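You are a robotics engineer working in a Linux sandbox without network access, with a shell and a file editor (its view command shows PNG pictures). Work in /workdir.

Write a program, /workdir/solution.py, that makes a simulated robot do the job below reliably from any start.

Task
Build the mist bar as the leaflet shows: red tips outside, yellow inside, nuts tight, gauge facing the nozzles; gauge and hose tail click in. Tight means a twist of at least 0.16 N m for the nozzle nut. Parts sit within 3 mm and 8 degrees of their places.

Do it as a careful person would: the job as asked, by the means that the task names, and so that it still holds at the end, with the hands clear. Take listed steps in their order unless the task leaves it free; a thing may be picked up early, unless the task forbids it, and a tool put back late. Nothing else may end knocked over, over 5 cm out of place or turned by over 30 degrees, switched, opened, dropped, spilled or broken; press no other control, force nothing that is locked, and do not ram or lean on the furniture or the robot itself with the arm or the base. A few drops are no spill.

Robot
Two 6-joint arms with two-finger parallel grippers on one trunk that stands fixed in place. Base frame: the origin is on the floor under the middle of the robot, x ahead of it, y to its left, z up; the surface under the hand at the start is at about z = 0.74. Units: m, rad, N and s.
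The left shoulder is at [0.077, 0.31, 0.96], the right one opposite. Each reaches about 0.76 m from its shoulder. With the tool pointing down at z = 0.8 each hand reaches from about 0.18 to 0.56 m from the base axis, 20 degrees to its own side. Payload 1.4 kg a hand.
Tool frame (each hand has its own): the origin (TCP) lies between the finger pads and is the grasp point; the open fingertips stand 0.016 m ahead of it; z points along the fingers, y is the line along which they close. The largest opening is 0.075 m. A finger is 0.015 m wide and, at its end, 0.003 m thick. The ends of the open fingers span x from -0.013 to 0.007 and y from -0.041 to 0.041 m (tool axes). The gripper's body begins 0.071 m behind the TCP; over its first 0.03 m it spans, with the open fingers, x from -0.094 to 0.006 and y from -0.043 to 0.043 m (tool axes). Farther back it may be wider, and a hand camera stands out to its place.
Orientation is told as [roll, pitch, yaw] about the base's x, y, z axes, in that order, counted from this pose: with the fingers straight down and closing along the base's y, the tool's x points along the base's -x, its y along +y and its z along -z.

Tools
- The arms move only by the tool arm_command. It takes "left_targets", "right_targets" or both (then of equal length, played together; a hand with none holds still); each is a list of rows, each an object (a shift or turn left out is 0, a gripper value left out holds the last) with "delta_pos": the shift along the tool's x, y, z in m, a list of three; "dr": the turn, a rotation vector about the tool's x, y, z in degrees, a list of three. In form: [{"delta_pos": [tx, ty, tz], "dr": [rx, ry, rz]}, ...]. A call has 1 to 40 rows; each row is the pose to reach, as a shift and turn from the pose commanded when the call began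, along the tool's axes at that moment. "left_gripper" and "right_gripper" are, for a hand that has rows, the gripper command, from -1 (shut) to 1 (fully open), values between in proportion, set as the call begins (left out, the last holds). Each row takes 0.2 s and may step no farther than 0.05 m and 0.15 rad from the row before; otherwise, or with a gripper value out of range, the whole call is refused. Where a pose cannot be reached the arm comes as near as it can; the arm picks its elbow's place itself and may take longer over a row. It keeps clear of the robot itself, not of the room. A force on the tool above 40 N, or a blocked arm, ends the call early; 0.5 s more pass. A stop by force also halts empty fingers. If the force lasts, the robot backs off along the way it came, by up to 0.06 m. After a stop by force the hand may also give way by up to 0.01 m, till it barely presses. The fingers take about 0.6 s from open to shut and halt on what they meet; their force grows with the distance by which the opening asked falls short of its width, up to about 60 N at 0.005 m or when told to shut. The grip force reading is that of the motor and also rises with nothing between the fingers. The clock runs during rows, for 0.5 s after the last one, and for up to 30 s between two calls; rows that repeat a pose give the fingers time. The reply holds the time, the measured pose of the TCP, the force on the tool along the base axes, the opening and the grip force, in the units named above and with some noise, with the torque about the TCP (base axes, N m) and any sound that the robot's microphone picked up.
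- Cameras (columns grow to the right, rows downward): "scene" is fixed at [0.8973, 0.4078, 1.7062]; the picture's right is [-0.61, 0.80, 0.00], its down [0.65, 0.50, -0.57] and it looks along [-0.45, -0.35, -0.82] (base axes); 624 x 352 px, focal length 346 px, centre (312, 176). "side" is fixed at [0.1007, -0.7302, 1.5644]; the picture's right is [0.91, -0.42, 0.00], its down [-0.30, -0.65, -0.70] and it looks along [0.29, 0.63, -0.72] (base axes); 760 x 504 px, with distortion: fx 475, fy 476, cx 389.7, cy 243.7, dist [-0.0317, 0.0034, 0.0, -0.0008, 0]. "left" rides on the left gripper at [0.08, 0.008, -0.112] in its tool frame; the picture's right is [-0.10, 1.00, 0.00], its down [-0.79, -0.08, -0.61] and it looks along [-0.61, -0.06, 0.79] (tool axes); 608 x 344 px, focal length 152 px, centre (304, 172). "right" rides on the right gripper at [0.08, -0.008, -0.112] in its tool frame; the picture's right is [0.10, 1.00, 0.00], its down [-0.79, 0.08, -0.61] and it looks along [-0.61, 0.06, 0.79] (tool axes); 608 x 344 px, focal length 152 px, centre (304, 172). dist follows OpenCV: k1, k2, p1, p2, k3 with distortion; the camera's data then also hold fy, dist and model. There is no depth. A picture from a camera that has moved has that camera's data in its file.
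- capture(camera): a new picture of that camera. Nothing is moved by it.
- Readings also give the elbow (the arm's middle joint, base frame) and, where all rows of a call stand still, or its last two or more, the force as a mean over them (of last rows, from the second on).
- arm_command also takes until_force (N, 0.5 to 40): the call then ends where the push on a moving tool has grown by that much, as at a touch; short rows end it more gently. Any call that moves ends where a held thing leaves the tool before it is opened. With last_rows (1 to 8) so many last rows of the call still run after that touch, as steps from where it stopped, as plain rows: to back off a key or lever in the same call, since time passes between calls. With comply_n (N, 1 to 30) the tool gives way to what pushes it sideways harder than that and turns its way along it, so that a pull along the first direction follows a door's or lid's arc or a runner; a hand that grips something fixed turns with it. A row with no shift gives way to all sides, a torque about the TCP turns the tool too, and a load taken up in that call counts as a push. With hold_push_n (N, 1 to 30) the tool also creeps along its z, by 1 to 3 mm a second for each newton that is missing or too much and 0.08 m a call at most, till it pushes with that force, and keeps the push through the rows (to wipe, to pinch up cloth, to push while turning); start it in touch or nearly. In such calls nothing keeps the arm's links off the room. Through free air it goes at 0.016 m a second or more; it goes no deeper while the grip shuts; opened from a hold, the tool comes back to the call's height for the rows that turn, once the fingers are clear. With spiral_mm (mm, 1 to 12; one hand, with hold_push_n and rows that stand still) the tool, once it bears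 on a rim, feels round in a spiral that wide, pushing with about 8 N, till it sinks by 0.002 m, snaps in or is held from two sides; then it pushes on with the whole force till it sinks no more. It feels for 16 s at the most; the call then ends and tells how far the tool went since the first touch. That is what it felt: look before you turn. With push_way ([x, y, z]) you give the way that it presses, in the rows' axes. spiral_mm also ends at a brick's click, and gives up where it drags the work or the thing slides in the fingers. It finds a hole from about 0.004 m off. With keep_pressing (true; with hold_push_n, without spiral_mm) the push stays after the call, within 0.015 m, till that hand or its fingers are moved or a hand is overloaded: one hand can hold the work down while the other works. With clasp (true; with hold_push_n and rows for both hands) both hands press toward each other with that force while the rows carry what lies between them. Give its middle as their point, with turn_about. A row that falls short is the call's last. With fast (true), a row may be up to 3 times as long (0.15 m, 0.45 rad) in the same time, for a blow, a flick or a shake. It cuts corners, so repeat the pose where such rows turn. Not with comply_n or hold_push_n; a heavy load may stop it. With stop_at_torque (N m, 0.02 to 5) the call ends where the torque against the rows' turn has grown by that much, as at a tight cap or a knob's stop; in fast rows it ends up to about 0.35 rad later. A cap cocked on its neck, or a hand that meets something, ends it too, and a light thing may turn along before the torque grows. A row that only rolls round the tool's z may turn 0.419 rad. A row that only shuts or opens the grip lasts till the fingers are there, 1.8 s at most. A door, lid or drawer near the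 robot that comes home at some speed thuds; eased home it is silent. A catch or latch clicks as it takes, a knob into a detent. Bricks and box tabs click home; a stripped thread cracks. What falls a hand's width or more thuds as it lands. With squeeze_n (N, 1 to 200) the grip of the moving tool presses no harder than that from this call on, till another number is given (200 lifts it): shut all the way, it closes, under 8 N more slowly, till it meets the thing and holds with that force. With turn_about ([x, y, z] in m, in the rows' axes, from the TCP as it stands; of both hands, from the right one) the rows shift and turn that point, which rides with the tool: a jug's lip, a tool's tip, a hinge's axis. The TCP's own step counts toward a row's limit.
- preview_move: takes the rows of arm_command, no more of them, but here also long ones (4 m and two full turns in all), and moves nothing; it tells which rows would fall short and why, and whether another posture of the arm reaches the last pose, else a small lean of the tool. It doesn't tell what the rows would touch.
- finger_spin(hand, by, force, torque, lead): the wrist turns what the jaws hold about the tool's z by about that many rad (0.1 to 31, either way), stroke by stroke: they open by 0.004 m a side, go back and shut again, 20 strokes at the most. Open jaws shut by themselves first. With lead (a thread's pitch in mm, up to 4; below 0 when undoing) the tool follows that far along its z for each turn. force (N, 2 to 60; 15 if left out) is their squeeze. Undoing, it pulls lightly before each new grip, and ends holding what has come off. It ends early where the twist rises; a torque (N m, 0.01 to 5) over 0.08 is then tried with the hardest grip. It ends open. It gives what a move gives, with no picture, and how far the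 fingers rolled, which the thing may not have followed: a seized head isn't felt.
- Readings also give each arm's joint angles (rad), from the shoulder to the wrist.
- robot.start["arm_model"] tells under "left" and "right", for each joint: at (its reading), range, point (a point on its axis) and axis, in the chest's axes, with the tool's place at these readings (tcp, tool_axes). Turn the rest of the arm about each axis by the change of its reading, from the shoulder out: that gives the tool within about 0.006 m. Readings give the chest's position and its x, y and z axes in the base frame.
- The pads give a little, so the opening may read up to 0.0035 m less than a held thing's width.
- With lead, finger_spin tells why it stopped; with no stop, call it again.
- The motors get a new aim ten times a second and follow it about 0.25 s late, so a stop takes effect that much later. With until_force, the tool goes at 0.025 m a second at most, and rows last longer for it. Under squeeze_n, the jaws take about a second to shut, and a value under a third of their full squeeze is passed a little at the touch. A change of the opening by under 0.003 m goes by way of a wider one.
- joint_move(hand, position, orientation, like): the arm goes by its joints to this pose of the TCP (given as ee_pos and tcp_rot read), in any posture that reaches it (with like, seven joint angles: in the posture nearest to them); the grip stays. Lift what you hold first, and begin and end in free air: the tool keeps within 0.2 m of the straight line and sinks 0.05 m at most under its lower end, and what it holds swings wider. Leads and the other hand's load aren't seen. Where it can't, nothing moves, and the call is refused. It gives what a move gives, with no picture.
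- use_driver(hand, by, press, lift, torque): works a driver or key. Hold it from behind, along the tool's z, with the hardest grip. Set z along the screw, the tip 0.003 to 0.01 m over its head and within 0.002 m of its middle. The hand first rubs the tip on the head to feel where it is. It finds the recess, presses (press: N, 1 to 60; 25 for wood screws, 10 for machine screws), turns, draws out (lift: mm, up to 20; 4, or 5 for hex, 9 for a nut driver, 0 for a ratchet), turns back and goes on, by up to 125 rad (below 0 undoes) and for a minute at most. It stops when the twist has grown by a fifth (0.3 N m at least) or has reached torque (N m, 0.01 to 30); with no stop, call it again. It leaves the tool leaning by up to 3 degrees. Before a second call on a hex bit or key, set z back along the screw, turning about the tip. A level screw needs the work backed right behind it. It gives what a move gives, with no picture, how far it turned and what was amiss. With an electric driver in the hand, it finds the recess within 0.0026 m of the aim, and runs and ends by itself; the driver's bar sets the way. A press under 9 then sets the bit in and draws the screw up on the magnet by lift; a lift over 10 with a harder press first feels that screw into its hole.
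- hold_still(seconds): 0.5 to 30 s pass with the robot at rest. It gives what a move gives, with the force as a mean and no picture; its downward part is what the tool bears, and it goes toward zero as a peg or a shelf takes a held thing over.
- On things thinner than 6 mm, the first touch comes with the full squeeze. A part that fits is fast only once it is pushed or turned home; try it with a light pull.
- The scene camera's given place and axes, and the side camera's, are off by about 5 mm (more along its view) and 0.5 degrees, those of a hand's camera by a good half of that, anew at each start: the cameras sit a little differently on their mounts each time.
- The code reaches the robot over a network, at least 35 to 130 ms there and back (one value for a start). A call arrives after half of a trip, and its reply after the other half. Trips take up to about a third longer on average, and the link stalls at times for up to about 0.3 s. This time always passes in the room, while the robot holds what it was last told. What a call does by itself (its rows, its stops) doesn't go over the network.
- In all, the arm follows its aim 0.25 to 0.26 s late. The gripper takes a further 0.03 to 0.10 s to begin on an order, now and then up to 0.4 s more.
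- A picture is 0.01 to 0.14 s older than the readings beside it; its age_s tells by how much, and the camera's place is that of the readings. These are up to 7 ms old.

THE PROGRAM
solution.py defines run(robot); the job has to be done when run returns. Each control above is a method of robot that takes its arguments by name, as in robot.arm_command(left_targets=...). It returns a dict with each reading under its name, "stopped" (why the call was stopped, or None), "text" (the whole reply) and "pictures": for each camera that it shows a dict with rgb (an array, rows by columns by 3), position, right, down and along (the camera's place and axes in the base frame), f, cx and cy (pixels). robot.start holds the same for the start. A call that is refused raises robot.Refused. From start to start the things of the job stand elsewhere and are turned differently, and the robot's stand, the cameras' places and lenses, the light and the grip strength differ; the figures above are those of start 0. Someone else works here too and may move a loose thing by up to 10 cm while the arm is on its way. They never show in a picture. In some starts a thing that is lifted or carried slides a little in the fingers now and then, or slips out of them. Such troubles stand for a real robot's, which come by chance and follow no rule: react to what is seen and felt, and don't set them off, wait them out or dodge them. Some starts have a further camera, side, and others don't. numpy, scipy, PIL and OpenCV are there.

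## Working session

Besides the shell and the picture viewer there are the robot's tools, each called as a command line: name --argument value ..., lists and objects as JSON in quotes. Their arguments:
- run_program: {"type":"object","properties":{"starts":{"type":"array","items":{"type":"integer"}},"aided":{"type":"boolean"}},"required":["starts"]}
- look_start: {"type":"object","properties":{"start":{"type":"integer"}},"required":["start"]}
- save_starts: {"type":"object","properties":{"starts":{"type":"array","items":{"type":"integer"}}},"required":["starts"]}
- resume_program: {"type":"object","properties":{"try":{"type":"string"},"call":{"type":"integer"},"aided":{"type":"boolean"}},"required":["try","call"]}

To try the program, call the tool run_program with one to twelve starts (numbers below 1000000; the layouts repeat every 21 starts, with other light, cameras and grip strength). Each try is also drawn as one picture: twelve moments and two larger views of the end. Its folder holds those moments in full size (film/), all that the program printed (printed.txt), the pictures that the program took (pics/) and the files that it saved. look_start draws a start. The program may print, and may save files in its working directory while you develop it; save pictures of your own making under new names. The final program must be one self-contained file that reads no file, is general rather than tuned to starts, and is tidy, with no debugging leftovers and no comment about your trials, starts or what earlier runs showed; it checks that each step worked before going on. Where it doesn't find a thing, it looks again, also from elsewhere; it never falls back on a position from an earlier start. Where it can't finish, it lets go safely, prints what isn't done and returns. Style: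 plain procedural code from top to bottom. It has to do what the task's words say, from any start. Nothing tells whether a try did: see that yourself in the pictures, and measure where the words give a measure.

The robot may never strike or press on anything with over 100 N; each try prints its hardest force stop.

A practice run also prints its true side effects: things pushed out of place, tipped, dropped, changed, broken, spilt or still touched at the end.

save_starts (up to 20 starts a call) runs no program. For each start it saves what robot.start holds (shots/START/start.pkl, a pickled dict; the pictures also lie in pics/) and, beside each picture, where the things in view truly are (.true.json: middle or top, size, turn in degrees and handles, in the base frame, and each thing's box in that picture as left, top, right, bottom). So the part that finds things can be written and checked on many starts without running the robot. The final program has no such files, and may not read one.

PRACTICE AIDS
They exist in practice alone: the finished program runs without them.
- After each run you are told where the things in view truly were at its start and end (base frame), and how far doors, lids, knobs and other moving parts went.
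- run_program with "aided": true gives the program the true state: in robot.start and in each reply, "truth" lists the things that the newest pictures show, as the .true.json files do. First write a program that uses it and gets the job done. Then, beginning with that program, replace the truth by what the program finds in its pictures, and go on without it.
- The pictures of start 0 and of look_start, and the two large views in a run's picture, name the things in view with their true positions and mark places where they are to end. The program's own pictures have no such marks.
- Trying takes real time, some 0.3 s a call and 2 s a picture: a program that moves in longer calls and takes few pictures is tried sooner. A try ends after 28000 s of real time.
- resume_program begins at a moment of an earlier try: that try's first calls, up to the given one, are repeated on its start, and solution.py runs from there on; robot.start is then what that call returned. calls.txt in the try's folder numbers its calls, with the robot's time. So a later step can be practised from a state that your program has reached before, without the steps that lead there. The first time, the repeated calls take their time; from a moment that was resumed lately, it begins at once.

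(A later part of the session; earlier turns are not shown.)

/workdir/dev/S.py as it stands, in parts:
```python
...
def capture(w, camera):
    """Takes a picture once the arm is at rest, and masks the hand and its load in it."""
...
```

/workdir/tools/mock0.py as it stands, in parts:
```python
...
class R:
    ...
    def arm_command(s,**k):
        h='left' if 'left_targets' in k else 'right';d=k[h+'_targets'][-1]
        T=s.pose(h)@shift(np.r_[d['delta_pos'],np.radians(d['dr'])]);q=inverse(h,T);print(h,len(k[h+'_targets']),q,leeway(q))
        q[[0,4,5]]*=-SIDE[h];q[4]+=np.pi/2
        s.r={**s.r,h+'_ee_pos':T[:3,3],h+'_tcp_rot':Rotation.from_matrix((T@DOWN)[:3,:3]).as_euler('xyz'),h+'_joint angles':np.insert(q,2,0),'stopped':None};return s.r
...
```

```bash
cd /workdir; cat src/h_hand.py
```

```text
# ---------------------------------------------------------------- handling parts

SQUEEZE = 50
NOTCH = .061                                        # rad, a step of a stroke at a nut
FREE_TURN = 17                                      # rad that a nut runs freely at least
FIRM_TWIST = .27                                    # N m, well beyond what counts as tight


def in_fingers(kind, grasp):
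    """Where a part comes to sit when the fingers shut on it: centred, and square to them."""
    hold, across = KINDS[kind].hold, grasp[1, :3] * [1, 1, 0]
    if kind == "gauge":
        across[int(abs(across[0]) > .8)] = 0
    square = grasp[:3, :3] @ across
    turned = Rotation.align_vectors([[0, 1, 0]], [square / norm(square)])[0].as_matrix()
    return frame(apply(grasp, [0, 0, hold]) * [1, 0, 1], turned @ grasp[:3, :3]) @ up(-hold)


def headroom(part, T, gap):
    """How far the tool must rise from the pose T for its fingertips to clear a part."""
    top = corners(placed(part.T, KINDS[part.kind].body))[:, 2].max()
    return (off_surface(T, top + .008, gap) - T)[2, 3]


def holds(w, hand):
    arm = w.arm[hand]
    return arm.part is not None and arm.gap > .003


def let_go(w, hand, opening):
    """Eases the arm, opens the fingers and draws them straight up."""
    arm = w.arm[hand]
    command(w, hand, list(np.linspace(arm.aim, arm.q, 4)[1:]))
    grip(w, hand, opening)
    arm.part = None
    rise(w, hand, .035, step=.006)


def shut_softly(w, hand, width):
    """Shuts the fingers slowly, so that a part can settle between them."""
    for _ in range(4):
        before = w.arm[hand].gap
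        gap = grip(w, hand, 0, 4, squeeze_n=6)
        if gap < width + .001 or gap > before - .001:
            break


def take(w, hand, part, plan):
    """Brings the fingers round a part by sight, and grips it; False if that fails."""
    arm, width = w.arm[hand], width_of(part.kind, plan.grasp)
    part.opening = opening_for(part.kind, width)
    goal = off_surface(part.T @ plan.grasp, level_under(w, part.kind, part.T), part.opening)
    hover = headroom(part, goal, part.opening)
    travel(w, hand, up(hover) @ goal, part.opening)
    view = look(w, hand)
    there = not arm.adrift and refine(w, part, part.views + [view], .004, (3, 1.8, 1))
    for attempt in range(4):
        there = there and refine(w, part, [view], .001, (2.5, 1.5, .8))
        goal = off_surface(part.T @ plan.grasp, level_under(w, part.kind, part.T), part.opening)
        miss = (goal - tool(w, hand))[:3, 3]
        log("   take", attempt, (miss * 1e3).round(1), versus(w, part))  #D
        if not there or norm(miss) < .005 or attempt == 3:
            break
        there = follow(w, hand, vertical(w, hand, goal, -miss[2], .001, .004), exact=True)
        view = look(w, hand)
    if there and nudge(w, hand, [0, 0, PINCH], apply(goal, [0, 0, PINCH])) < .004:
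        shut_softly(w, hand, width)
        held = inv(tool(w, hand)) @ part.T
        askew = plan.shaky and width + .0015 < arm.gap < width + .01
        if not askew and abs(arm.gap - width) < .004:
            held = in_fingers(part.kind, held)
            grip(w, hand, 0, 4, squeeze_n=15 if plan.shaky else SQUEEZE)
        log("   gap", arm.gap, w.reply[hand + "_finger_force"], (apply(inv(held), [0, 0, PINCH]) * 1e3).round(1), "ASKEW" * int(askew))  #D
        if askew or abs(arm.gap - width) < .0025:
            arm.part, part.grasp, part.taken = part, held, held
            return True
    grip(w, hand, part.opening)
    rise(w, hand, hover)
    return False


def regard(w, hand, search=False):
    """Takes a picture and measures in it how the held part sits in the fingers."""
    part, view = w.arm[hand].part, look(w, hand, search)
    views, T = [within(view, view.bare)], tool(w, hand)
    others = screens(w, views, apply(T, [0, 0, .03]))
    sight = inv(part.taken) @ up(PINCH) @ turn("y", -.58)
    firm, slid = (fit(views, KINDS[part.kind].body, T @ part.taken,
                      doubt_at(sight, move, .0005, move / 2, .01, swing, .01), widths, others)
                  for move, swing, widths in ((.0014, .012, (3, 1.8, 1, .7)), (.003, .15, (4, 3, 1.8, 1, .7))))
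    log("   held %.2f %.2f %.2f" % (firm.score, slid.score, overlap(views, part.kind, firm.T, others)), *[(unshift(inv(T @ part.taken @ sight) @ f.T @ sight) * 1e3).round(1)[[0, 1, 2, 4]] for f in (firm, slid)], w.arm[hand].gap, "SLID" * int(slid.score > firm.score + .1), versus(w, part, firm.T))  #D
    part.grasp = inv(T) @ firm.T
    if slid.score > firm.score + .1:
        part.grasp = part.taken = inv(T) @ slid.T
    return view


def bring(w, hand, places, height):
    """Carries the held part to a height over the handiest of the places; returns its index."""
    part = w.arm[hand].part
    poses = places @ inv(part.grasp)
    levels = np.array([surface(w, point) for point in places[:, :3, 3]])
    cost = effort(w, hand, off_surface(poses, levels, part.opening), part.opening, obstacles(w))
    cost += 20 * poses[:, 2, 1] ** 2 + 2 * (1 - places[:, 2, 2]) + norm((poses - tool(w, hand))[:, :3, 3])
    best = np.argmin(cost)
    log("   bring cost %.1f" % cost[best])  #D
    for _ in range(3 if np.isfinite(cost[best]) else 0):
        if holds(w, hand) and travel(w, hand, up(height) @ poses[best]) and holds(w, hand):
            return best
    return None


def spins(kind):
    """The turns about its own axis that make no difference to a part."""
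    return turn("z", np.arange(1 if kind == "gauge" else 48) * np.pi / 24)


def set_down(w, hand, places):
    """Puts the held part down at one of the places; False if it cannot be brought there."""
    part = w.arm[hand].part
    if bring(w, hand, places, .02) is None:
        return False
    regard(w, hand)
    best, height = bring(w, hand, places, .012), .012
    if best is None:
        return False
    part.T, part.upright = places[best], lean(places[best]) < .1
    goal = part.T @ inv(part.grasp)
    for aim in np.arange(-.003, -.014, -.002):
        moved = follow(w, hand, vertical(w, hand, goal, height, aim, .0025))
        height = (tool(w, hand) - goal)[2, 3]
        log("   lower", round(aim * 1e3, 1), round(height * 1e3, 1))  #D
        if not moved or height > aim + .003:
            break
    let_go(w, hand, part.opening)
    w.parts.append(part)
    log("   set down", versus(w, part))  #D
    return True


def put_aside(w, hand, spots=()):
    """Frees a hand: what it holds goes to an open place, standing if the grasp allows."""
    part = w.arm[hand].part
    ways = list(itertools.product(np.arange(8) * np.pi / 4, (0, KINDS[part.kind].lying)))
    for _ in range(3):
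        places = [resting(w, part.kind, spot, *way) @ spins(part.kind)[::3]
                  for way in ways for spot in spots or free_spots(w, part)]
        if holds(w, hand) and places and set_down(w, hand, np.vstack(places)):
            return
        spots = ()
    log("   LOST", part.kind, w.arm[hand].gap)  #D
    let_go(w, hand, part.opening)


def push(w, hand, force):
    """Bears straight down on the held part, so that it may slide; returns how far it sank."""
    arm, T = w.arm[hand], tool(w, hand)
    arm.load = arm.aim - arm.q
    follow(w, hand, vertical(w, hand, T, 0, -.001, .002), exact=True,
           load=pressing(hand, arm.q, arm.part.grasp[:3, 3], force))
    log("     push", force, ((tool(w, hand) - T)[:3, 3] * 1e3).round(1), w.heard)  #D
    return (T - tool(w, hand))[2, 3]


def foot_over(w, hand, seat):
    """Where the held part's foot is seen, from its seat; None if the part is gone."""
    if not holds(w, hand):
        return None
    view = regard(w, hand, True)
    manifold = manifold_pose(w.x) if view.manifold is None else view.manifold
    return (tool(w, hand) @ w.arm[hand].part.grasp - manifold @ seat)[:3, 3]


def hover(w, hand, seat, aim):
    """Brings the held part's foot, upright, to a place just over its seat; False if it cannot."""
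    arm, part = w.arm[hand], w.arm[hand].part
    for _ in range(4):
        held, port = tool(w, hand) @ part.grasp, manifold_pose(w.x) @ seat
        if arm.adrift or lean(held) > .07 or norm((held - port)[:3, 3] - aim) > .01:
            rise(w, hand, .015)
            if bring(w, hand, port @ spins(part.kind), aim[2] + .004) is None:
                return False
        foot = foot_over(w, hand, seat)
        if foot is None:
            return False
        log("   dip aim", (aim * 1e3).round(1), "foot", (foot * 1e3).round(1), seated(w, part.kind, seat))  #D
        held = tool(w, hand) @ part.grasp
        if lean(held) < .07 and norm(foot - aim) < .01:
            nudge(w, hand, part.grasp[:3, 3], held[:3, 3] + aim - foot)
            return True
    return False


def feel_in(w, hand, seat):
    """Dips the held part at its port till it enters; False if it does not.

    One camera leaves the part's place uncertain, most of all along the line of sight.  A
    cloud of possible errors is weighed by how deep each dip went, and tells where to dip next."""
    arm, part, random = w.arm[hand], w.arm[hand].part, np.random.default_rng(0)
    spec, top = KINDS[part.kind], max(KINDS[part.kind].rims) + .003
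    regard(w, hand)
    if bring(w, hand, manifold_pose(w.x) @ seat @ spins(part.kind), top + .006) is None:
        return False
    sight = tool(w, hand)[:3, :3] @ (part.grasp - arm.mount)[:3, 3]
    depth = np.hypot(.0011, 1.2 * norm((part.grasp - part.taken)[:3, 3]))
    errors = random.standard_t(4, (1000, 5)) @ np.vstack(
        [depth * sight / norm(sight), .0008 * sight / norm(sight) * [1, 1, 0], .0004 * np.eye(3)])
    close = np.exp(-(norm(errors[:, None, :2] - errors[:, :2]) / spec.play) ** 2)
    weights, enough = np.ones(len(errors)), min(.0028, (min(spec.rims) - spec.rest) / 2)
    for dip in range(12):
        if not hover(w, hand, seat, np.r_[-errors[np.argmax(close @ weights), :2], top]):
            break
        slope = tool(w, hand)[2, :3] @ jacobian(hand, arm.q)[:3, 1]
        inch(w, hand, -.006 / slope * np.eye(6)[1])
        if len(spec.rims) > 1:
            follow(w, hand, vertical(w, hand, tool(w, hand), 0, -np.ptp(spec.rims), .002))
        for force in (2, 3.5):
            push(w, hand, force)
        foot = foot_over(w, hand, seat)
        if foot is None:
            break
        fits = .02 + .96 / (1 + (norm((foot + errors)[:, :2]) / spec.play) ** 6)
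        depth = min(spec.rims) - foot[2] - errors[:, 2]
        sunk = 1 / (1 + np.exp(np.minimum((enough - depth) / .0004, 50)))
        log("       foot", dip, (foot * 1e3).round(1), "in %.2f" % np.average(sunk, weights=weights), seated(w, part.kind, seat))  #D
        if np.average(sunk, weights=weights) > .6 and norm(foot[:2]) < .007:
            return True
        weights *= (1 - .7 * fits) * (1.1 - sunk)
        rise(w, hand, max(top + .001 - foot[2], .003), step=.003)
    rise(w, hand, .03)
    return False


def press_home(w, hand):
    """Pushes the held part down, harder and harder, until it clicks."""
    force = 3
    for _ in range(20):
        if "snap" in w.heard or force > 20 or w.arm[hand].adrift:
            break
        if push(w, hand, force) < .001:
            force += 3
    return "snap" in w.heard


def seen_seated(w, hand, kind, seat):
    """Views from two sides or more that show a part at its seat; none if it is not there."""
    part, views = Record(kind=kind), [look(w, hand, True)]
    for _ in range(3):
        part.T = manifold_pose(w.x) @ seat
        look_at(w, hand, part, views)
        port = manifold_pose(w.x) @ seat
        for view in views:
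            if view.manifold is not None:
                view.pose = manifold_pose(w.x) @ view.on_manifold
        others = screens(w, views, mark(part))
        found = fit(views, KINDS[kind].body, port, spread(.002, .002, .003, .08, .08, .1), (3, 1.8, .8), others)
        off, share = unshift(inv(port) @ found.T), overlap(views, kind, found.T, others)
        log("   seated? %.2f %.2f" % (found.score, share), (off * 1e3).round(1), seated(w, kind, seat))  #D
        if (share + found.score > .75 and norm(off[:2]) < .0025 and abs(off[2]) < .002
                and norm(off[3:]) < .13):
            return views
    return []


def widest_stroke(w, seat):
    """The hand and the tool poses for the longest clockwise stroke at a nut."""
    point, best = apply(manifold_pose(w.x) @ seat, [0, 0, .016]), (-np.inf, None, None)
    solids = [s for s in obstacles(w) if norm((s.T[:3, 3] - point)[:2]) > .002]
    for hand, tilt in itertools.product(HANDS, np.radians(np.arange(10, 71, 5))):
        poses = pinch(point, bearing(hand, point) - NOTCH * np.arange(-20, 21), tilt) @ up(.004)
        good = effort(w, hand, poses, opening_for("nut", .028), solids) < 3.2
        for usable, group in itertools.groupby(range(len(poses)), good.__getitem__):
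            arc = poses[list(group)]
            worth = len(arc) / 2 - 7 * abs(tilt - .35) - norm(point - BASE[hand]) + (hand == w.busy)
            if usable and len(arc) > 4 and worth > best[0]:
                best = worth, hand, arc
    if best[1]: log("   stroke", best[1], len(best[2]), round(180 - np.degrees(lean(best[2][0]))))  #D
    return best[1:]


def stroke(w, hand, path, twists):
    """Grips a nut and turns it along a path, warily near its end; True once it is tight.

    twists gathers the torque readings; their median is the joints' own friction."""
    arm, strain, rest = w.arm[hand], np.zeros(1), path[1:]
    grip(w, hand, 0, 4, squeeze_n=.8 * SQUEEZE)
    while rest and abs(arm.gap - .028) < .002 and not arm.adrift:
        count = 1 if strain[-1] > .1 else max(3, int((FREE_TURN - w.turned) / NOTCH))
        before, rows, rest = tool(w, hand), rest[:count], rest[count:]
        follow(w, hand, rows[::-2][::-1])
        w.turned -= unshift(tool(w, hand) @ inv(before))[5]
        twists.append(w.reply[hand + "_torque"][2])
        strain = np.array(twists[-6:]) - np.median(twists + [.07] * 8)
        log("     twist", len(rest), twists[-1], arm.gap, w.reply[hand + "_ft_force"], w.heard)  #D
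        if (strain[-1] > FIRM_TWIST or (strain > .17).sum() == 6) and not arm.adrift:
            return True
    return False


def tighten(w, seat):
    """Screws a nut down stroke by stroke, until it is home and has taken a firm twist."""
    twists, wide = [], opening_for("nut", .028)
    for _ in range(10):
        (hand, arc), planned = widest_stroke(w, seat), manifold_pose(w.x)
        if hand is None:
            break
        travel(w, hand, up(.035) @ arc[0], wide)
        if look(w, hand, True).manifold is None or np.abs(manifold_pose(w.x) - planned).max() > .02:
            study_manifold(w, hand, 1)
            continue
        arc = manifold_pose(w.x) @ inv(planned) @ arc
        approach = vertical(w, hand, arc[0], .035, .003, .006)
        for _ in range(4):
            path = within_limits(w, hand, up(.003 - min(w.turned, 19) * .00024) @ arc)
            follow(w, hand, approach + path[:1], exact=True)
            tight = stroke(w, hand, path, twists)
            log("   turned", round(np.degrees(w.turned)), tight)  #D
            if tight or w.arm[hand].adrift or abs(w.arm[hand].gap - .028) > .002:
                break
            grip(w, hand, wide, 2)
            approach = path[:0:-2]
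        let_go(w, hand, wide)
        if tight and seen_seated(w, hand, "nut", seat):
            return True
    return False
```

```bash
cd /workdir; for r in 019_start20; do tools/g $r 0 3000 "STEP|route|gap|GONE|LOST|NOT |!|parts|SLID|set down|BLOCK" | head -60; done; ls runs/019_start20 | head
```

```text
 10 STEP 0 strainer call 4
 70 parts 14 h1.3@0.613,-0.230/0 n1.7@0.524,-0.156/1 n1.6@0.544,-0.258/1 s1.6@0.502,0.297/0 n1.6@0.432,-0.119/0 s1.6@0.418,0.228/0 s1.6@0.402,0.176/0 
 178 parts 14 h1.4@0.615,-0.226/1 n1.7@0.525,-0.155/1 n1.7@0.545,-0.258/1 s1.6@0.403,0.175/1 s1.6@0.502,0.297/0 n1.6@0.434,-0.118/0 r1.5@0.398,0.403/0
 178 STEP 0 strainer call 69
 178 route strainer left tilt 25 cost 0.0 0.2 slant 0.0 
 216 route strainer left tilt 25 cost 0.0 0.2 slant 0.0 
 232 gap 0.0154 54.3 [0.2 -0. 27.1] 
 256 STEP 1 strainer call 104
 256 route strainer left tilt 20 cost 0.1 0.2 slant 0.0 
 266 route strainer left tilt 25 cost 0.2 0.3 slant 0.0 
 279 gap 0.0157 53.0 [-0. -0. 26.6] 
 302 STEP 2 strainer call 135
 302 route nut left tilt 42 cost 7.5 8.0 slant -0.2 
 328 NOT TAKEN True
 328 STEP 2 strainer call 145
 328 route strainer left tilt 46 cost 1.8 2.6 slant 0.0 
 343 route strainer left tilt 20 cost 0.0 0.1 slant 0.0 
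 357 gap 0.0154 54.0 [0.2 -0. 26.9] 
 382 STEP 3 strainer call 179
 382 route strainer left tilt 20 cost 0.0 0.1 slant 0.0 
 391 route strainer left tilt 20 cost 0.0 0.1 slant 0.0 
 404 gap 0.0157 53.8 [0.4 0. 26.8] 
 428 STEP 4 red tip call 211
 428 route red tip left tilt 25 cost 0.4 0.6 slant 0.0 
 438 route red tip left tilt 25 cost 2.2 2.3 slant 0.0 
 450 gap 0.0106 47.3 [0.3 -0. 16.7] 
 474 STEP 5 red tip call 241
 474 route red tip left tilt 20 cost 0.1 0.1 slant 0.0 
 490 GONE red tip [0.3982 0.4026 0.7491]
 551 parts 9 h1.3@0.615,-0.229/1 n1.7@0.526,-0.155/1 n1.7@0.545,-0.257/1 n1.6@0.434,-0.118/1 n1.4@0.392,0.115/0 r1.4@0.555,0.617/0 y1.3@0.803,0.425/0 
 551 STEP 5 red tip call 283
 551 route red tip left tilt 35 cost 1.3 1.7 slant 0.0 
 584 route red tip left tilt 35 cost 0.5 0.9 slant 0.0 
 594 NOT TAKEN False
 594 STEP 5 red tip call 293
 594 route red tip left tilt 25 cost 0.9 1.0 slant 0.0 
 605 GONE red tip [0.555 0.6172 0.7511]
 667 parts 9 h1.3@0.615,-0.229/0 n1.7@0.525,-0.155/1 n1.7@0.546,-0.257/1 n1.6@0.434,-0.118/0 n1.4@0.393,0.116/0 r1.4@0.557,0.700/0 y1.4@0.803,0.427/0 
 667 STEP 5 red tip call 335
 667 route red tip left tilt 40 cost 1.1 1.6 slant 0.0 
 701 route red tip left tilt 40 cost 0.3 0.8 slant 0.0 
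 720 ! left stopped in row 2 (left hand): the held thing left the tool; the commanded pose is now the measured one {'heard': 'thud'} [1.3, 0.7, 0.1]
 720 gap 0.0 41.2 [-0.4 -0.2 15.6] 
 721 ! left None {'heard': 'thud, thud'} [-2.2, -1.6, 0.3]
 722 NOT TAKEN False
 722 STEP 5 red tip call 355
 722 route red tip left tilt 42 cost 0.6 1.2 slant 0.0 
 734 GONE red tip [0.5571 0.7001 0.7502]
 796 parts 8 h1.3@0.615,-0.228/0 n1.7@0.526,-0.155/1 n1.7@0.546,-0.258/1 n1.7@0.434,-0.118/0 y1.4@0.651,0.313/0 n1.4@0.393,0.115/0 g1.3@0.480,0.621/0 
 863 parts 8 h1.3@0.615,-0.228/0 n1.7@0.526,-0.155/1 n1.7@0.546,-0.258/1 n1.6@0.434,-0.118/0 n1.4@0.393,0.114/1 g1.4@0.480,0.620/0 y1.3@0.804,0.427/0 
 863 STEP 5 red tip call 413
 955 parts 8 h1.3@0.615,-0.229/0 n1.7@0.526,-0.155/1 n1.7@0.545,-0.257/1 n1.6@0.434,-0.118/0 n1.5@0.393,0.115/0 y1.3@0.804,0.426/0 g1.3@0.480,0.620/0 
1021 parts 8 h1.3@0.615,-0.229/0 n1.7@0.545,-0.257/1 n1.6@0.526,-0.154/0 n1.6@0.434,-0.118/0 n1.4@0.393,0.114/1 g1.3@0.481,0.619/1 y1.3@0.804,0.427/0 
1021 STEP 5 red tip call 462
calls.txt
film
film.png
out.txt
pics
printed.txt
solution.py
views
```

```bash
cd /workdir; W=250 tools/g 019_start20 170 740 "parts|red|NOT|GONE|take|nudge" | grep -v strainer | sed -n '1,3p;28,200p'; tail -40 runs/019_start20/printed.txt
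```

```text
 178 parts 14 h1.4@0.615,-0.226/1 n1.7@0.525,-0.155/1 n1.7@0.545,-0.258/1 s1.6@0.403,0.175/1 s1.6@0.502,0.297/0 n1.6@0.434,-0.118/0 r1.5@0.398,0.403/0 r1.4@0.398,0.393/1 n1.4@0.516,0.162/28 y1.3@0.803,0.425/0 s1.3@0.417,0.227/0 g1.3@0.479,0.620/0 y1.
 221 take 0 [0.9 -0.4 -20.4] err [-0.7 0.1 1.3] tilt 0 yaw 142.0
 223 take 1 [0.7 0.7 -0.8] err [-0.3 1.7 1.5] tilt 0 yaw 142.0
 447 nudge 2 [-0.2 -0.2 -0.6] [-2. -1.6 -2.]
 461 nudge 4 [-0.4 -0.4 0.7] [0.2 -2.2 2.]
 474 STEP 5 red tip call 241
 474 route red tip left tilt 20 cost 0.1 0.1 slant 0.0 
 485 locate red tip 0.04 0.05 0.00 0 err [-153. -216.8 2.3] tilt 0 yaw 61.0
 490 locate red tip 0.02 0.04 0.00 0 err [-155.1 -217.1 3.5] tilt 0 yaw 61.0
 490 GONE red tip [0.3982 0.4026 0.7491]
 551 parts 9 h1.3@0.615,-0.229/1 n1.7@0.526,-0.155/1 n1.7@0.545,-0.257/1 n1.6@0.434,-0.118/1 n1.4@0.392,0.115/0 r1.4@0.555,0.617/0 y1.3@0.803,0.425/0 g1.2@0.480,0.620/0 y1.2@0.651,0.314/35
 551 STEP 5 red tip call 283
 551 route red tip left tilt 35 cost 1.3 1.7 slant 0.0 
 584 locate red tip 1.33 0.54 0.80 1 err [1.3 -0.4 2.6] tilt 0 yaw 61.0
 584 route red tip left tilt 35 cost 0.5 0.9 slant 0.0 
 589 refine red tip 0.56 0.84 [-0.1 -0. -0.2]
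 589 refine red tip 0.57 0.84 [-0.3 0.2 -0.3]
 589 take 0 [-0.8 0.6 -22.5] err [1. -0.3 2.1] tilt 0 yaw 61.0
 591 refine red tip 0.02 0.00 [-0.6 0.4 0.3]
 591 take 1 [1.3 -0.3 -1.7] err [-0. -82.3 2.1] tilt 0 yaw 61.0
 594 NOT TAKEN False
 594 STEP 5 red tip call 293
 594 route red tip left tilt 25 cost 0.9 1.0 slant 0.0 
 601 locate red tip 0.02 0.03 0.00 0 err [1.8 -82.1 1.9] tilt 0 yaw 61.0
 605 locate red tip 0.02 0.03 0.00 0 err [1.1 -82.2 1.7] tilt 0 yaw 61.0
 605 GONE red tip [0.555 0.6172 0.7511]
 667 parts 9 h1.3@0.615,-0.229/0 n1.7@0.525,-0.155/1 n1.7@0.546,-0.257/1 n1.6@0.434,-0.118/0 n1.4@0.393,0.116/0 r1.4@0.557,0.700/0 y1.4@0.803,0.427/0 y1.4@0.650,0.313/0 g1.3@0.479,0.619/0
 667 STEP 5 red tip call 335
 667 route red tip left tilt 40 cost 1.1 1.6 slant 0.0 
 701 locate red tip 1.35 0.56 0.81 1 err [2.5 1.2 2.7] tilt 0 yaw 61.0
 701 route red tip left tilt 40 cost 0.3 0.8 slant 0.0 
 706 refine red tip 0.54 0.74 [-0. 0.2 -0.]
 706 refine red tip 0.48 0.74 [-0.1 0.3 0.]
 706 take 0 [0.9 -0.5 -21.4] err [2.3 1.7 2.7] tilt 0 yaw 61.0
 709 refine red tip 0.43 0.71 [-0.3 -0.7 -1.5]
 709 take 1 [-0.7 1.6 -3.2] err [2. 1. 1.2] tilt 0 yaw 61.0
 716 nudge 7 [0.4 -0.6 0.7] [-0.6 -5.9 -1.1]
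 720 ! left stopped in row 2 (left hand): the held thing left the tool; the commanded pose is now the measured one {'heard': 'thud'} [1.3, 0.7, 0.1]
 722 NOT TAKEN False
 722 STEP 5 red tip call 355
 722 route red tip left tilt 42 cost 0.6 1.2 slant 0.0 
 731 locate red tip 0.01 0.03 0.00 0 err [17.3 652. -71.1] tilt 0 yaw 147.0
 734 locate red tip 0.01 0.06 0.00 1 err [17.4 652.2 -68.9] tilt 0 yaw 147.0
 734 GONE red tip [0.5571 0.7001 0.7502]
Traceback (most recent call last):
  File "solution.py", line 1934, in run
    work_on(w, left[0])
    ~~~~~~~^^^^^^^^^^^^
  File "solution.py", line 1817, in work_on
    if w.turned is None and insert(w, step):
                            ~~~~~~^^^^^^^^^
  File "solution.py", line 1780, in insert
    survey(w)
    ~~~~~~^^^
  File "solution.py", line 1131, in survey
    views.append(capture(w, hand))
                 ~~~~~~~^^^^^^^^^
  File "solution.py", line 850, in capture
    reply = w.robot.capture(camera=camera)
  File "solution.py", line 1860, in call
    if DBG.clock - DBG.begun > DBG.cap or DBG.clock - DBG.progress > 600: raise TimeoutError
                                                                          ^^^^^^^^^^^^^^^^^^
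TimeoutError
```

View /workdir/runs/019_start20/film.png

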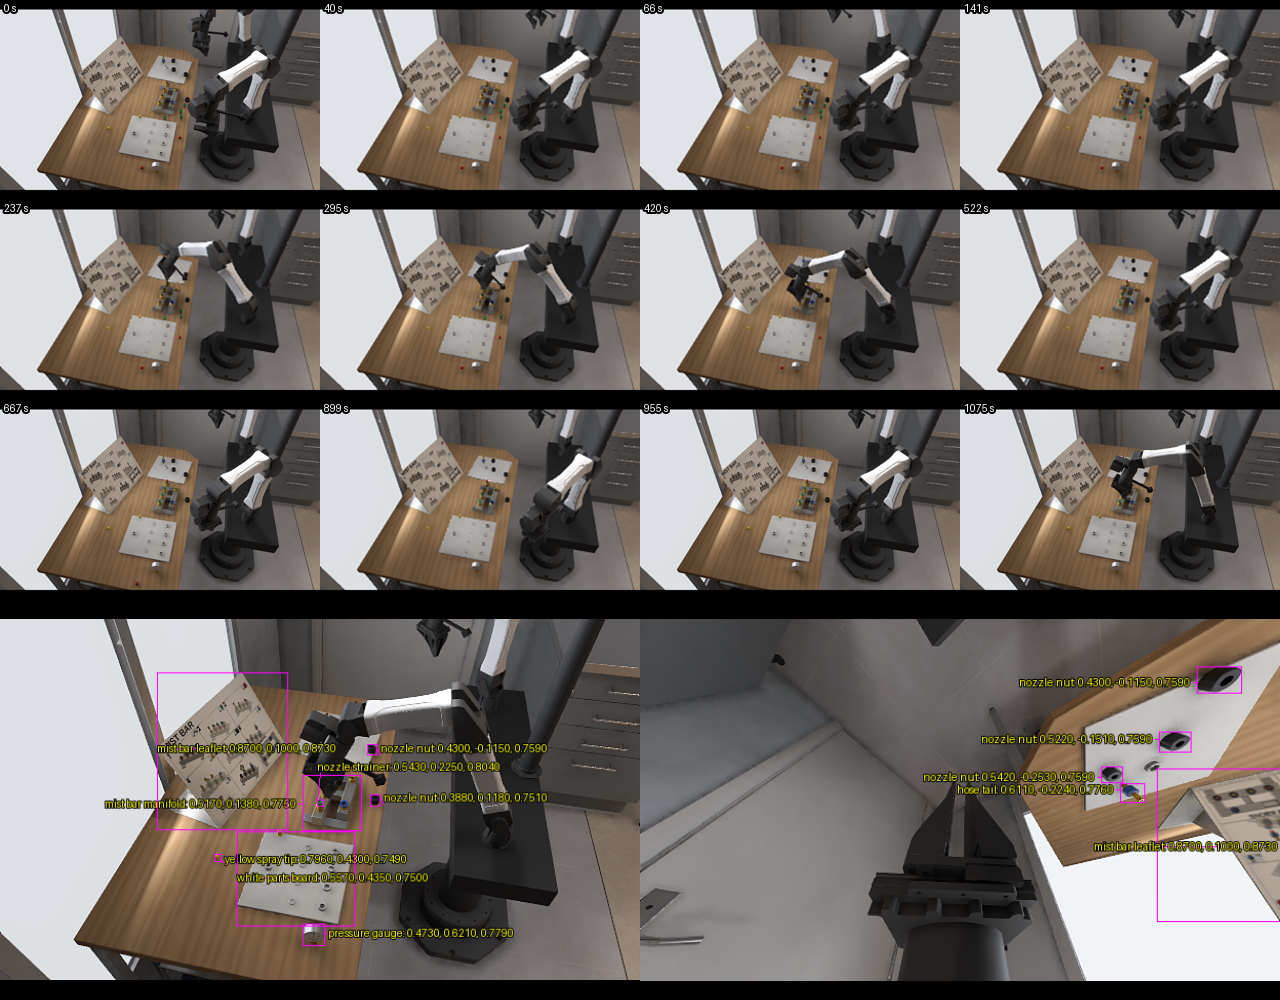

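```bash
cd /workdir; grep -n -E "^ *3(4[5-9]|5[0-6])\b" runs/019_start20/calls.txt | cut -c1-260; grep -c capture runs/019_start20/calls.txt; head -353 runs/019_start20/calls.txt | grep -c capture; cat tools/crop.py tools/mont.py; cat runs/018_start8/out.txt | grep -B12 -A3 "left the tool" | cut -c1-200
```

```text
345:345 711.0 s arm_command
346:346 712.0 s arm_command
347:347 713.0 s arm_command
348:348 714.1 s arm_command
349:349 715.1 s arm_command
350:350 716.1 s arm_command
351:351 717.5 s arm_command
352:352 719.0 s arm_command
353:353 720.0 s arm_command
354:354 721.2 s arm_command
355:355 722.2 s arm_command
356:356 723.5 s joint_move
190
132
import sys,cv2
def crop(p,x0,y0,x1,y1,s,out):
    im=cv2.imread(p)[y0:y1,x0:x1]
    cv2.imwrite(out,cv2.resize(im,None,fx=s,fy=s,interpolation=cv2.INTER_CUBIC))
if __name__=='__main__':
    a=sys.argv
    crop(a[1],*map(int,a[2:6]),float(a[6]),a[7] if len(a)>7 else '/workdir/v/c.png')
import sys,cv2,numpy as np,glob
def mont(files,out,cols=2,box=None,s=1.,label=True):
    ims=[]
    for f in files:
        im=cv2.imread(f) if isinstance(f,str) else f
        if box: im=im[box[1]:box[3],box[0]:box[2]]
        im=cv2.resize(im,None,fx=s,fy=s,interpolation=cv2.INTER_CUBIC if s>=1 else cv2.INTER_AREA)
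        if isinstance(f,str) and label: cv2.putText(im,f.split('/')[-1][:-4],(3,14),0,.5,(0,255,255),1)
        ims.append(im)
    H=max(i.shape[0] for i in ims);W=max(i.shape[1] for i in ims)
    ims=[cv2.copyMakeBorder(i,0,H-i.shape[0],0,W-i.shape[1],0) for i in ims]
    while len(ims)%cols: ims.append(ims[0]*0)
    cv2.imwrite(out,np.vstack([np.hstack(ims[i:i+cols]) for i in range(0,len(ims),cols)]))
if __name__=='__main__':
    # out cols scale box files...
    a=sys.argv; box=None if a[4]=='-' else list(map(int,a[4].split(',')))
    mont(a[5:],'/workdir/v/'+a[1]+'.png',int(a[2]),box,float(a[3]))
1095    held 0.41 0.38 0.80 [0.3 0.2 0.1 1.8] [ 0.3  0.2  0.3 25.7] 0.0099  err [2.3 0.2 0.6] tilt 8 yaw 64.0
1095        foot 0 [-26.5   6.4 -21.6] in 1.00 TRUE [ 15.6 -24.1 -22. ] tilt 8 yaw 64.0 man [0.495, 0.048] -138.0
1098    bring cost 0.1
1101    cal left 0.44 747 [ 0.5  0.4  0.  -1.2  1.7  1. ] chi 2
1101    held 0.39 0.41 0.74 [0.5 0.6 0.1 1.7] [ 0.7  0.5  0.3 56. ] 0.0099  err [ 2.2 -2.4  0.2] tilt 10 yaw 65.0
1101    dip aim [-0.  -0.1  7. ] foot [ 0.9  2.9 15.1] TRUE [-2.  -4.7 15. ] tilt 10 yaw 65.0 man [0.495, 0.048] -138.0
1108      nudge 5 [-0.5  0.4 -0.9] [ 4.  -1.1  1.3]
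1111      push 2 [ -7.7   2.  -10.9] 
1112      push 3.5 [-0.2  0.5 -0.9] 
1112    cal left 0.42 854 [-1.4 -1.6 -0.6 -5.8 -0.8  5.3] chi 7
1112    held 0.37 0.39 0.76 [0.5 0.3 0.1 0.4] [ 0.6  0.3  0.3 17.5] 0.0099  err [ 2.1 -0.4 -0.4] tilt 8 yaw 64.0
1112        foot 1 [-9.6 -0.2 -4.8] in 1.00 TRUE [ 7.4 -8.9 -5. ] tilt 8 yaw 64.0 man [0.495, 0.048] -138.0
1115    ! left stopped in row 6 (left hand): the held thing left the tool; the commanded pose is now the measured one {'heard': 'thud'} [3.0, -1.5, -0.7]
1115    bring cost 0.1
1117    ! left None {'heard': 'thud'} [-0.7, -0.4, -1.1]
1122    cal left 0.49 709 [-0.9  0.8  0.9  2.   1.5  0.6] chi 2
```

```bash
cd /workdir; rm -f v/a.png; python tools/mont.py a 2 4 234,100,374,200 runs/019_start20/views/{130,131}.png
```

```text
(no output)
```

View /workdir/v/a.png

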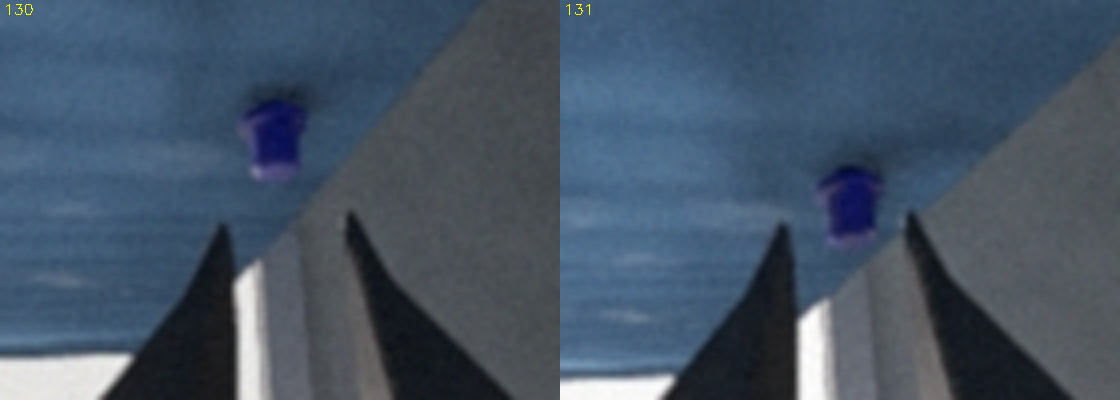

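```bash
cd /workdir; W=170 tools/g 019_start29 0 3000 "STEP|route|gap|GONE|LOST|NOT |!|SLID|set down|BLOCK|MOVED|TIGHT|REFUSED" | sed -n '1,60p'
```

```text
 10 STEP 0 strainer call 4
 184 STEP 0 strainer call 69
 184 route strainer left tilt 66 cost 14.8 17.1 slant 0.65 
 222 route strainer left tilt 68 cost 15.3 17.8 slant 0.65 
 241 gap 0.0177 14.1 [-1.1 0.3 28.4] 
 260 set down err [0.6 -7. -0.6] tilt 83 yaw 60.0
 260 STEP 0 strainer call 93
 260 route strainer left tilt -30 cost 6.4 8.4 slant 0.0 
 272 route strainer left tilt -35 cost 2.8 5.1 slant 0.0 
 285 gap 0.0154 49.9 [0.5 2.5 27.7] 
 311 STEP 1 strainer call 125
 311 route strainer left tilt 58 cost 0.6 2.2 slant 0.0 
 319 route strainer left tilt 58 cost 0.6 2.2 slant 0.0 
 337 gap 0.0154 50.3 [-2.6 -0.5 23.6] 
 359 STEP 2 strainer call 160
 359 route strainer left tilt 20 cost 0.0 0.2 slant 0.0 
 369 route strainer left tilt 20 cost 0.0 0.2 slant 0.0 
 387 gap 0.0161 50.0 [-1.4 0.3 24.7] 
 406 STEP 3 strainer call 193
 406 route strainer left tilt 35 cost 0.5 0.9 slant 0.0 
 416 route strainer left tilt 35 cost 0.6 1.0 slant 0.0 
 429 gap 0.0154 49.7 [1.5 -0.3 28.3] 
 452 STEP 4 red tip call 226
 452 route red tip left tilt -60 cost 14.2 18.4 slant 0.65 
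 464 route red tip left tilt 48 cost 2.9 3.8 slant 0.0 
 483 gap 0.0162 6.5 [-1. -0.6 12.7] 
 485 NOT TAKEN False
 485 STEP 4 red tip call 248
 485 route red tip left tilt 52 cost 4.4 5.6 slant 0.0 
 494 route red tip left tilt 52 cost 2.1 3.3 slant 0.0 
 512 gap 0.0162 5.6 [-2.9 -0.2 13.] 
 514 NOT TAKEN False
 514 STEP 4 red tip call 268
 514 route red tip left tilt 46 cost 2.1 2.9 slant 0.0 
 514 TIGHT way left 0.0009 -0.0011
 521 route red tip left tilt 52 cost 2.9 4.1 slant 0.0 
 536 gap 0.0105 44.3 [-0.2 0. 17.1] 
 537 TIGHT way left -0.0006 -0.0026
 555 STEP 5 red tip call 299
 555 route red tip left tilt 52 cost 2.9 4.1 slant 0.0 
 568 GONE red tip [0.7228 0.3712 0.7589]
 628 STEP 5 red tip call 341
 628 route red tip left tilt 56 cost 10.6 12.1 slant -0.35 
 667 route red tip left tilt 58 cost 8.9 10.6 slant -0.35 
 686 gap 0.0003 0.1 [-2.2 -0.5 16.2] 
 688 NOT TAKEN False
 688 STEP 5 red tip call 360
 688 route red tip left tilt 56 cost 9.7 11.2 slant -0.35 
 697 route red tip left tilt 80 cost 15.4 19.9 slant -0.35 
 705 ! left stopped in row 12 (left hand): the arm was blocked (hand on something outside); the commanded pose is now the measured one {} [3.6, 0.1, -0.8]
 708 NOT TAKEN False
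 708 STEP 5 red tip call 370
 708 route red tip left tilt 95 cost 14.9 27.8 slant -0.35 VIA [0.3 0.034 0.75] 103
 725 route red tip left tilt 100 cost 16.9 29.5 slant -0.5 VIA [0.3 0.034 0.75] 103
 746 gap 0.0109 22.0 [1.7 3.5 18.9] 
 764 set down err [-0.5 3.5 -0.3] tilt 103 yaw -27.0
 764 STEP 5 red tip call 391
 764 route red tip left tilt 80 cost 8.6 13.0 slant 0.35 
 777 route red tip left tilt -55 cost 7.5 11.6 slant 0.0 
 795 gap 0.0103 44.6 [-2.3 6.5 14.6] 
```

```bash
cd /workdir; W=260 tools/g 019_start29 0 700 "parts"; W=150 tools/g 019_start29 764 1200 "." " cal |nudge|push" | sed -n '1,48p'
```

```text
 68 parts 14 h1.5@0.447,0.165/1 n1.8@0.357,-0.090/0 n1.7@0.222,-0.163/0 s1.6@0.507,0.223/0 s1.6@0.540,-0.072/0 n1.6@0.342,0.136/0 n1.6@0.497,-0.116/0 s1.5@0.756,0.397/0 s1.5@0.783,0.460/0 y1.3@0.744,0.126/59 y1.2@0.575,0.179/0 r1.2@0.718,0.367/0 g1.1@0.791,0.1
 184 parts 14 h1.5@0.446,0.165/0 n1.7@0.222,-0.163/0 n1.7@0.358,-0.090/0 s1.7@0.540,-0.072/0 n1.6@0.343,0.136/1 y1.6@0.576,0.179/1 s1.6@0.757,0.398/0 s1.6@0.507,0.223/0 s1.5@0.783,0.460/0 g1.3@0.789,0.172/0 r1.3@0.727,0.380/101 n1.3@0.496,-0.116/1 r1.3@0.719,0
 628 parts 9 h1.4@0.448,0.165/1 n1.8@0.359,-0.091/0 n1.8@0.223,-0.163/0 n1.6@0.344,0.135/0 n1.6@0.498,-0.116/0 y1.3@0.577,0.179/0 y1.1@0.744,0.126/0 g1.1@0.793,0.173/0 r1.0@0.769,0.233/0
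 764 set down err [-0.5 3.5 -0.3] tilt 103 yaw -27.0
 764 STEP 5 red tip call 391
 764 route red tip left tilt 80 cost 8.6 13.0 slant 0.35 
 777 locate red tip 1.33 0.59 0.78 102 err [1.6 -1.1 1.] tilt 103 yaw -27.0
 777 route red tip left tilt -55 cost 7.5 11.6 slant 0.0 
 787 refine red tip 0.60 0.78 [-0.1 0. -0.]
 787 refine red tip 0.64 0.78 [-0.3 0.2 -0.4]
 787 take 0 [-1.2 0.5 -23.5] err [0.9 -0.8 0.8] tilt 103 yaw -27.0
 789 refine red tip 0.66 0.79 [-0.8 0.5 0.3]
 789 take 1 [-1.4 2.3 -2.3] err [0.3 -0.4 1.1] tilt 103 yaw -27.0
 795 gap 0.0103 44.6 [-2.3 6.5 14.6] 
 796 held 0.55 0.64 0.81 [-0.2 -0.1 -0.1 -3.2] [0.2 0. -0. -124.8] 0.0103 err [1.4 -1.9 2.4] tilt 103 yaw -25.0
 796 bring cost 1.9
 805 held 0.61 0.63 0.77 [-0.2 0.2 -0. 0.9] [-0.4 0.2 -0.2 25.4] 0.0103 err [-1.9 0.1 1.7] tilt 4 yaw 167.0
 805 dip aim [-0. 0. 7.] foot [0.6 -0.7 11.7] TRUE [-0.9 2.1 10.] tilt 4 yaw 167.0
 815 held 0.69 0.70 0.78 [-0. 0.2 0. 1.9] [-0.2 0.2 -0. 51.3] 0.0103 err [-1.3 0. 0.8] tilt 3 yaw 167.0
 815 foot 0 [-1.7 1.1 2.] in 0.49 TRUE [0. -1.5 -0.] tilt 3 yaw 167.0
 816 held 0.68 0.71 0.78 [0.1 0.2 0. 2.5] [-0.2 0.2 -0. 52.5] 0.0103 err [-0.6 0.9 2.3] tilt 3 yaw 167.0
 816 dip aim [0.2 0.2 7.] foot [-1.9 1.7 3.3] TRUE [0. -1.5 1.] tilt 3 yaw 167.0
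 825 held 0.68 0.71 0.78 [-0. 0.2 -0. 0.9] [-0.1 0.2 -0. 35.7] 0.0103 err [-1.4 0.5 0.3] tilt 2 yaw 167.0
 825 foot 1 [-1. 1.9 1.8] in 0.32 TRUE [-0.7 -0.9 -0.] tilt 2 yaw 167.0
 827 held 0.68 0.68 0.80 [-0.1 0.2 -0. 0.8] [-0.3 0.3 -0.2 31.8] 0.0103 err [-0.7 0.3 2.4] tilt 2 yaw 167.0
 827 dip aim [0.3 0.3 7.] foot [-1.9 2.6 5.2] TRUE [-0.7 -2.3 3.] tilt 2 yaw 167.0
 839 held 0.71 0.70 0.78 [0.1 0.2 -0. 0.4] [0. 0.3 -0. 21.8] 0.0103 err [-1.1 1.1 0.8] tilt 2 yaw 167.0
 839 foot 2 [-0.9 1.9 1.8] in 0.20 TRUE [-0.7 -1. -0.] tilt 2 yaw 167.0
 840 held 0.65 0.68 0.78 [0. 0.2 -0. 1.9] [-0. 0.2 -0.1 28.7] 0.0103 err [-0.6 0.9 2.7] tilt 2 yaw 167.0
 840 dip aim [0.3 0.3 7.] foot [-1.1 1.9 3.4] TRUE [-0.8 -1. 1.] tilt 2 yaw 167.0
 848 held 0.67 0.67 0.80 [0.1 0.1 -0. 0.6] [0.1 0.2 -0.1 10.2] 0.0103 err [-1. 0.4 0.6] tilt 2 yaw 168.0
 848 foot 3 [-1.1 2.3 2.8] in 0.02 TRUE [-0.8 -1. -0.] tilt 2 yaw 168.0
 850 held 0.69 0.67 0.79 [0.1 0.2 -0. 0.9] [0.1 0.1 -0.1 4.4] 0.0103 err [-0.5 0.7 3.1] tilt 2 yaw 167.0
 850 dip aim [0.3 0.3 7.] foot [-0.9 2.1 2.9] TRUE [-0.8 -1.1 -0.] tilt 2 yaw 167.0
 860 held 0.69 0.68 0.79 [0.1 0.2 -0. 1.6] [-0.1 0.3 -0.1 35.6] 0.0103 err [-1.3 0.6 0.8] tilt 2 yaw 167.0
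 860 foot 4 [-0.7 1.9 1.9] in 0.10 TRUE [-0.8 -1.1 -0.] tilt 2 yaw 167.0
 862 bring cost 1.6
 864 held 0.65 0.67 0.78 [-0.3 0.2 -0. 0.5] [-0.3 0.3 -0.2 14.7] 0.0103 err [-1.5 -0.3 1.7] tilt 4 yaw 167.0
 864 dip aim [0.3 0.3 7.] foot [-1.4 0.8 8.6] TRUE [-0.1 -0.3 6.] tilt 4 yaw 167.0
 874 held 0.71 0.71 0.80 [0.1 0.1 -0. 2.2] [-0.1 0.2 -0. 47.1] 0.0103 err [-0.7 0.7 1.] tilt 3 yaw 167.0
 874 foot 5 [-1.4 2. 2.2] in 0.05 TRUE [-0. -1.7 -0.] tilt 3 yaw 167.0
 876 held 0.70 0.71 0.79 [0. 0.2 -0. 2.] [-0.2 0.3 -0.1 58.2] 0.0103 err [-0.6 0.5 2.1] tilt 3 yaw 167.0
 876 dip aim [0.3 0.3 7.] foot [-1.8 2. 3.] TRUE [-0. -1.7 1.] tilt 3 yaw 167.0
 883 held 0.72 0.68 0.79 [0.1 0.2 -0. 0.9] [-0. 0.3 -0.1 22.9] 0.0103 err [-1.3 0.6 1.1] tilt 2 yaw 167.0
 883 foot 6 [-0.9 2. 2.] in 0.07 TRUE [-0.8 -1. -0.] tilt 2 yaw 167.0
 885 held 0.67 0.67 0.78 [-0. 0.2 -0. 1.1] [-0.2 0.3 -0.1 45.5] 0.0103 err [-0.8 0. 2.5] tilt 1 yaw 167.0
 885 dip aim [0.4 0.3 7.] foot [-1.3 2.5 4.3] TRUE [-1.4 -1.7 2.] tilt 1 yaw 167.0
 897 held 0.69 0.68 0.78 [0.1 0.2 -0. 0.8] [-0.1 0.2 -0.1 27.] 0.0103 err [-0.8 0.4 1.1] tilt 1 yaw 167.0
 897 foot 7 [-0.6 1.7 1.9] in 0.07 TRUE [-0.8 -1. -0.] tilt 1 yaw 167.0
 898 held 0.70 0.72 0.80 [0.1 0.1 -0. 1.8] [-0. 0.2 -0.1 36.7] 0.0103 err [-0.6 1. 3.1] tilt 1 yaw 167.0
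 898 dip aim [0.4 0.3 7.] foot [-1. 2.3 2.8] TRUE [-0.8 -1. -0.] tilt 1 yaw 167.0
```

```bash
cd /workdir; for r in 41 62 8; do echo == $r; grep -E -A14 "route yellow.*slant -?0\.[1-9]" runs/019_start$r/out.txt | grep -E "route|locate|take|nudge|gap|!|NOT|GONE" | sed 's/  */ /g; s/\[ /[/g' | cut -c1-140 | head -22; done
```

```text
== 41
 608 route yellow tip left tilt 64 cost 21.9 24.0 slant 0.9 
 613 take 0 [-1.2 0.2 -30.4] err [1.8 -1.1 1.7] tilt 0 yaw 124.0
 616 take 1 [-0.9 0.9 -5. ] err [1.8 -1.5 1.5] tilt 0 yaw 124.0
 617 take 2 [0.2 0. 0.1] err [2.3 -0.5 1.5] tilt 0 yaw 124.0
 626 nudge 8 [-0.6 0.3 -0.5] [-4. -1.2 1.5]
 627 gap 0.002 7.8 [-1.8 -5.5 18.7] 
 630 NOT TAKEN False
 630 route yellow tip left tilt 66 cost 24.4 26.7 slant 0.9 
 639 locate yellow tip 0.90 0.38 0.60 37 err [0.1 -1.5 2.7] tilt 42 yaw 124.0
 643 locate yellow tip 1.00 0.41 0.67 35 err [-0.1 -1.4 2.9] tilt 42 yaw 124.0
 646 locate yellow tip 1.01 0.41 0.67 30 err [0.2 -1.6 2.4] tilt 42 yaw 124.0
 646 NOT TAKEN True
 653 locate yellow tip 1.01 0.40 0.69 37 err [-1.6 -1.7 3.2] tilt 42 yaw 124.0
 656 locate yellow tip 0.96 0.40 0.64 37 err [-0.6 -1.6 2.6] tilt 42 yaw 124.0
 795 route yellow tip left tilt 15 cost 24.9 25.1 slant 0.9 
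 801 take 0 [-1. 1.8 -29.3] err [3.2 -0.4 1.9] tilt 42 yaw 124.0
 804 take 1 [6. 3.5 4.1] err [2.7 -0.6 0.8] tilt 42 yaw 124.0
 805 take 2 [3.1 3.2 2.8] err [2.3 -2.1 2.5] tilt 42 yaw 124.0
 807 take 3 [1.9 2.7 3.7] err [1.6 -3.1 2.1] tilt 42 yaw 124.0
 810 nudge 3 [-0.1 0.2 -0.3] [-2.8 -0.1 1. ]
== 62
 631 route yellow tip left tilt 64 cost 24.1 26.2 slant 0.9 
 640 locate yellow tip 1.37 0.63 0.75 0 err [1.2 -0.3 2.5] tilt 0 yaw 124.0
 640 route yellow tip left tilt 64 cost 21.6 23.7 slant 0.9 
 645 take 0 [-4.1 -0.6 -34.7] err [0.5 -0.6 2.4] tilt 0 yaw 124.0
 648 take 1 [-2.9 0.1 -7.8] err [0.5 -0.6 1.7] tilt 0 yaw 124.0
 650 take 2 [0.7 0.3 0.6] err [0.7 -0.4 1.9] tilt 0 yaw 124.0
 655 nudge 5 [-0.2 0.5 0.2] [-2.6 -0.5 -0.7]
 656 gap 0.0 0.1 [0.8 -4.7 24.8] 
 659 NOT TAKEN False
 659 route yellow tip left tilt 64 cost 23.2 25.3 slant 0.9 
 667 locate yellow tip 0.03 0.05 0.00 0 err [0. -66.1 4.2] tilt 103 yaw 100.0
 670 locate yellow tip 0.02 0.04 0.00 0 err [-1.6 -66. 4.8] tilt 103 yaw 100.0
 670 GONE yellow tip [0.7966 0.4285 0.7509]
== 8
 898 route yellow tip left tilt 56 cost 7.8 9.3 slant 0.35 
 908 locate yellow tip 1.37 0.53 0.85 1 err [0.6 -2.6 2.5] tilt 0 yaw -117.0
 908 route yellow tip left tilt 54 cost 7.9 9.2 slant 0.35 
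 913 take 0 [-1. -1.3 -26.2] err [0.7 -2.7 2.2] tilt 0 yaw -117.0
 915 take 1 [2.3 1.2 1.7] err [0.7 -2.5 2.6] tilt 0 yaw -117.0
 923 nudge 8 [-0.1 -0.3 0.6] [3.1 3.1 -1.7]
 926 gap 0.0007 0.0 [-1.8 1.6 15.1] 
 928 NOT TAKEN False
 928 route yellow tip left tilt 56 cost 8.0 9.5 slant 0.0 
```

```bash
cd /workdir; cat > solution.py <<'E'
import numpy as np, cv2
def run(robot):
    def show(tag):
        r = robot.capture(camera='left')
        cv2.imwrite(tag + '.png', np.ascontiguousarray(r['pictures']['left']['rgb'][..., ::-1]))
        print(tag, [(t['centre'], t['tilt']) for t in r.get('truth', []) if 'red' in t['name']])
    show('a0')
    for i, f in enumerate((6, 6, 15, 30, 50)):
        r = robot.arm_command(left_targets=[{}] * 4, left_gripper=-1, squeeze_n=f)
        print(f, r['left_finger_gap'], r['left_finger_force'], r['left_ee_pos'], r['stopped'])
        show('a%d' % (i + 1))
E
```

```text
(no output)
```

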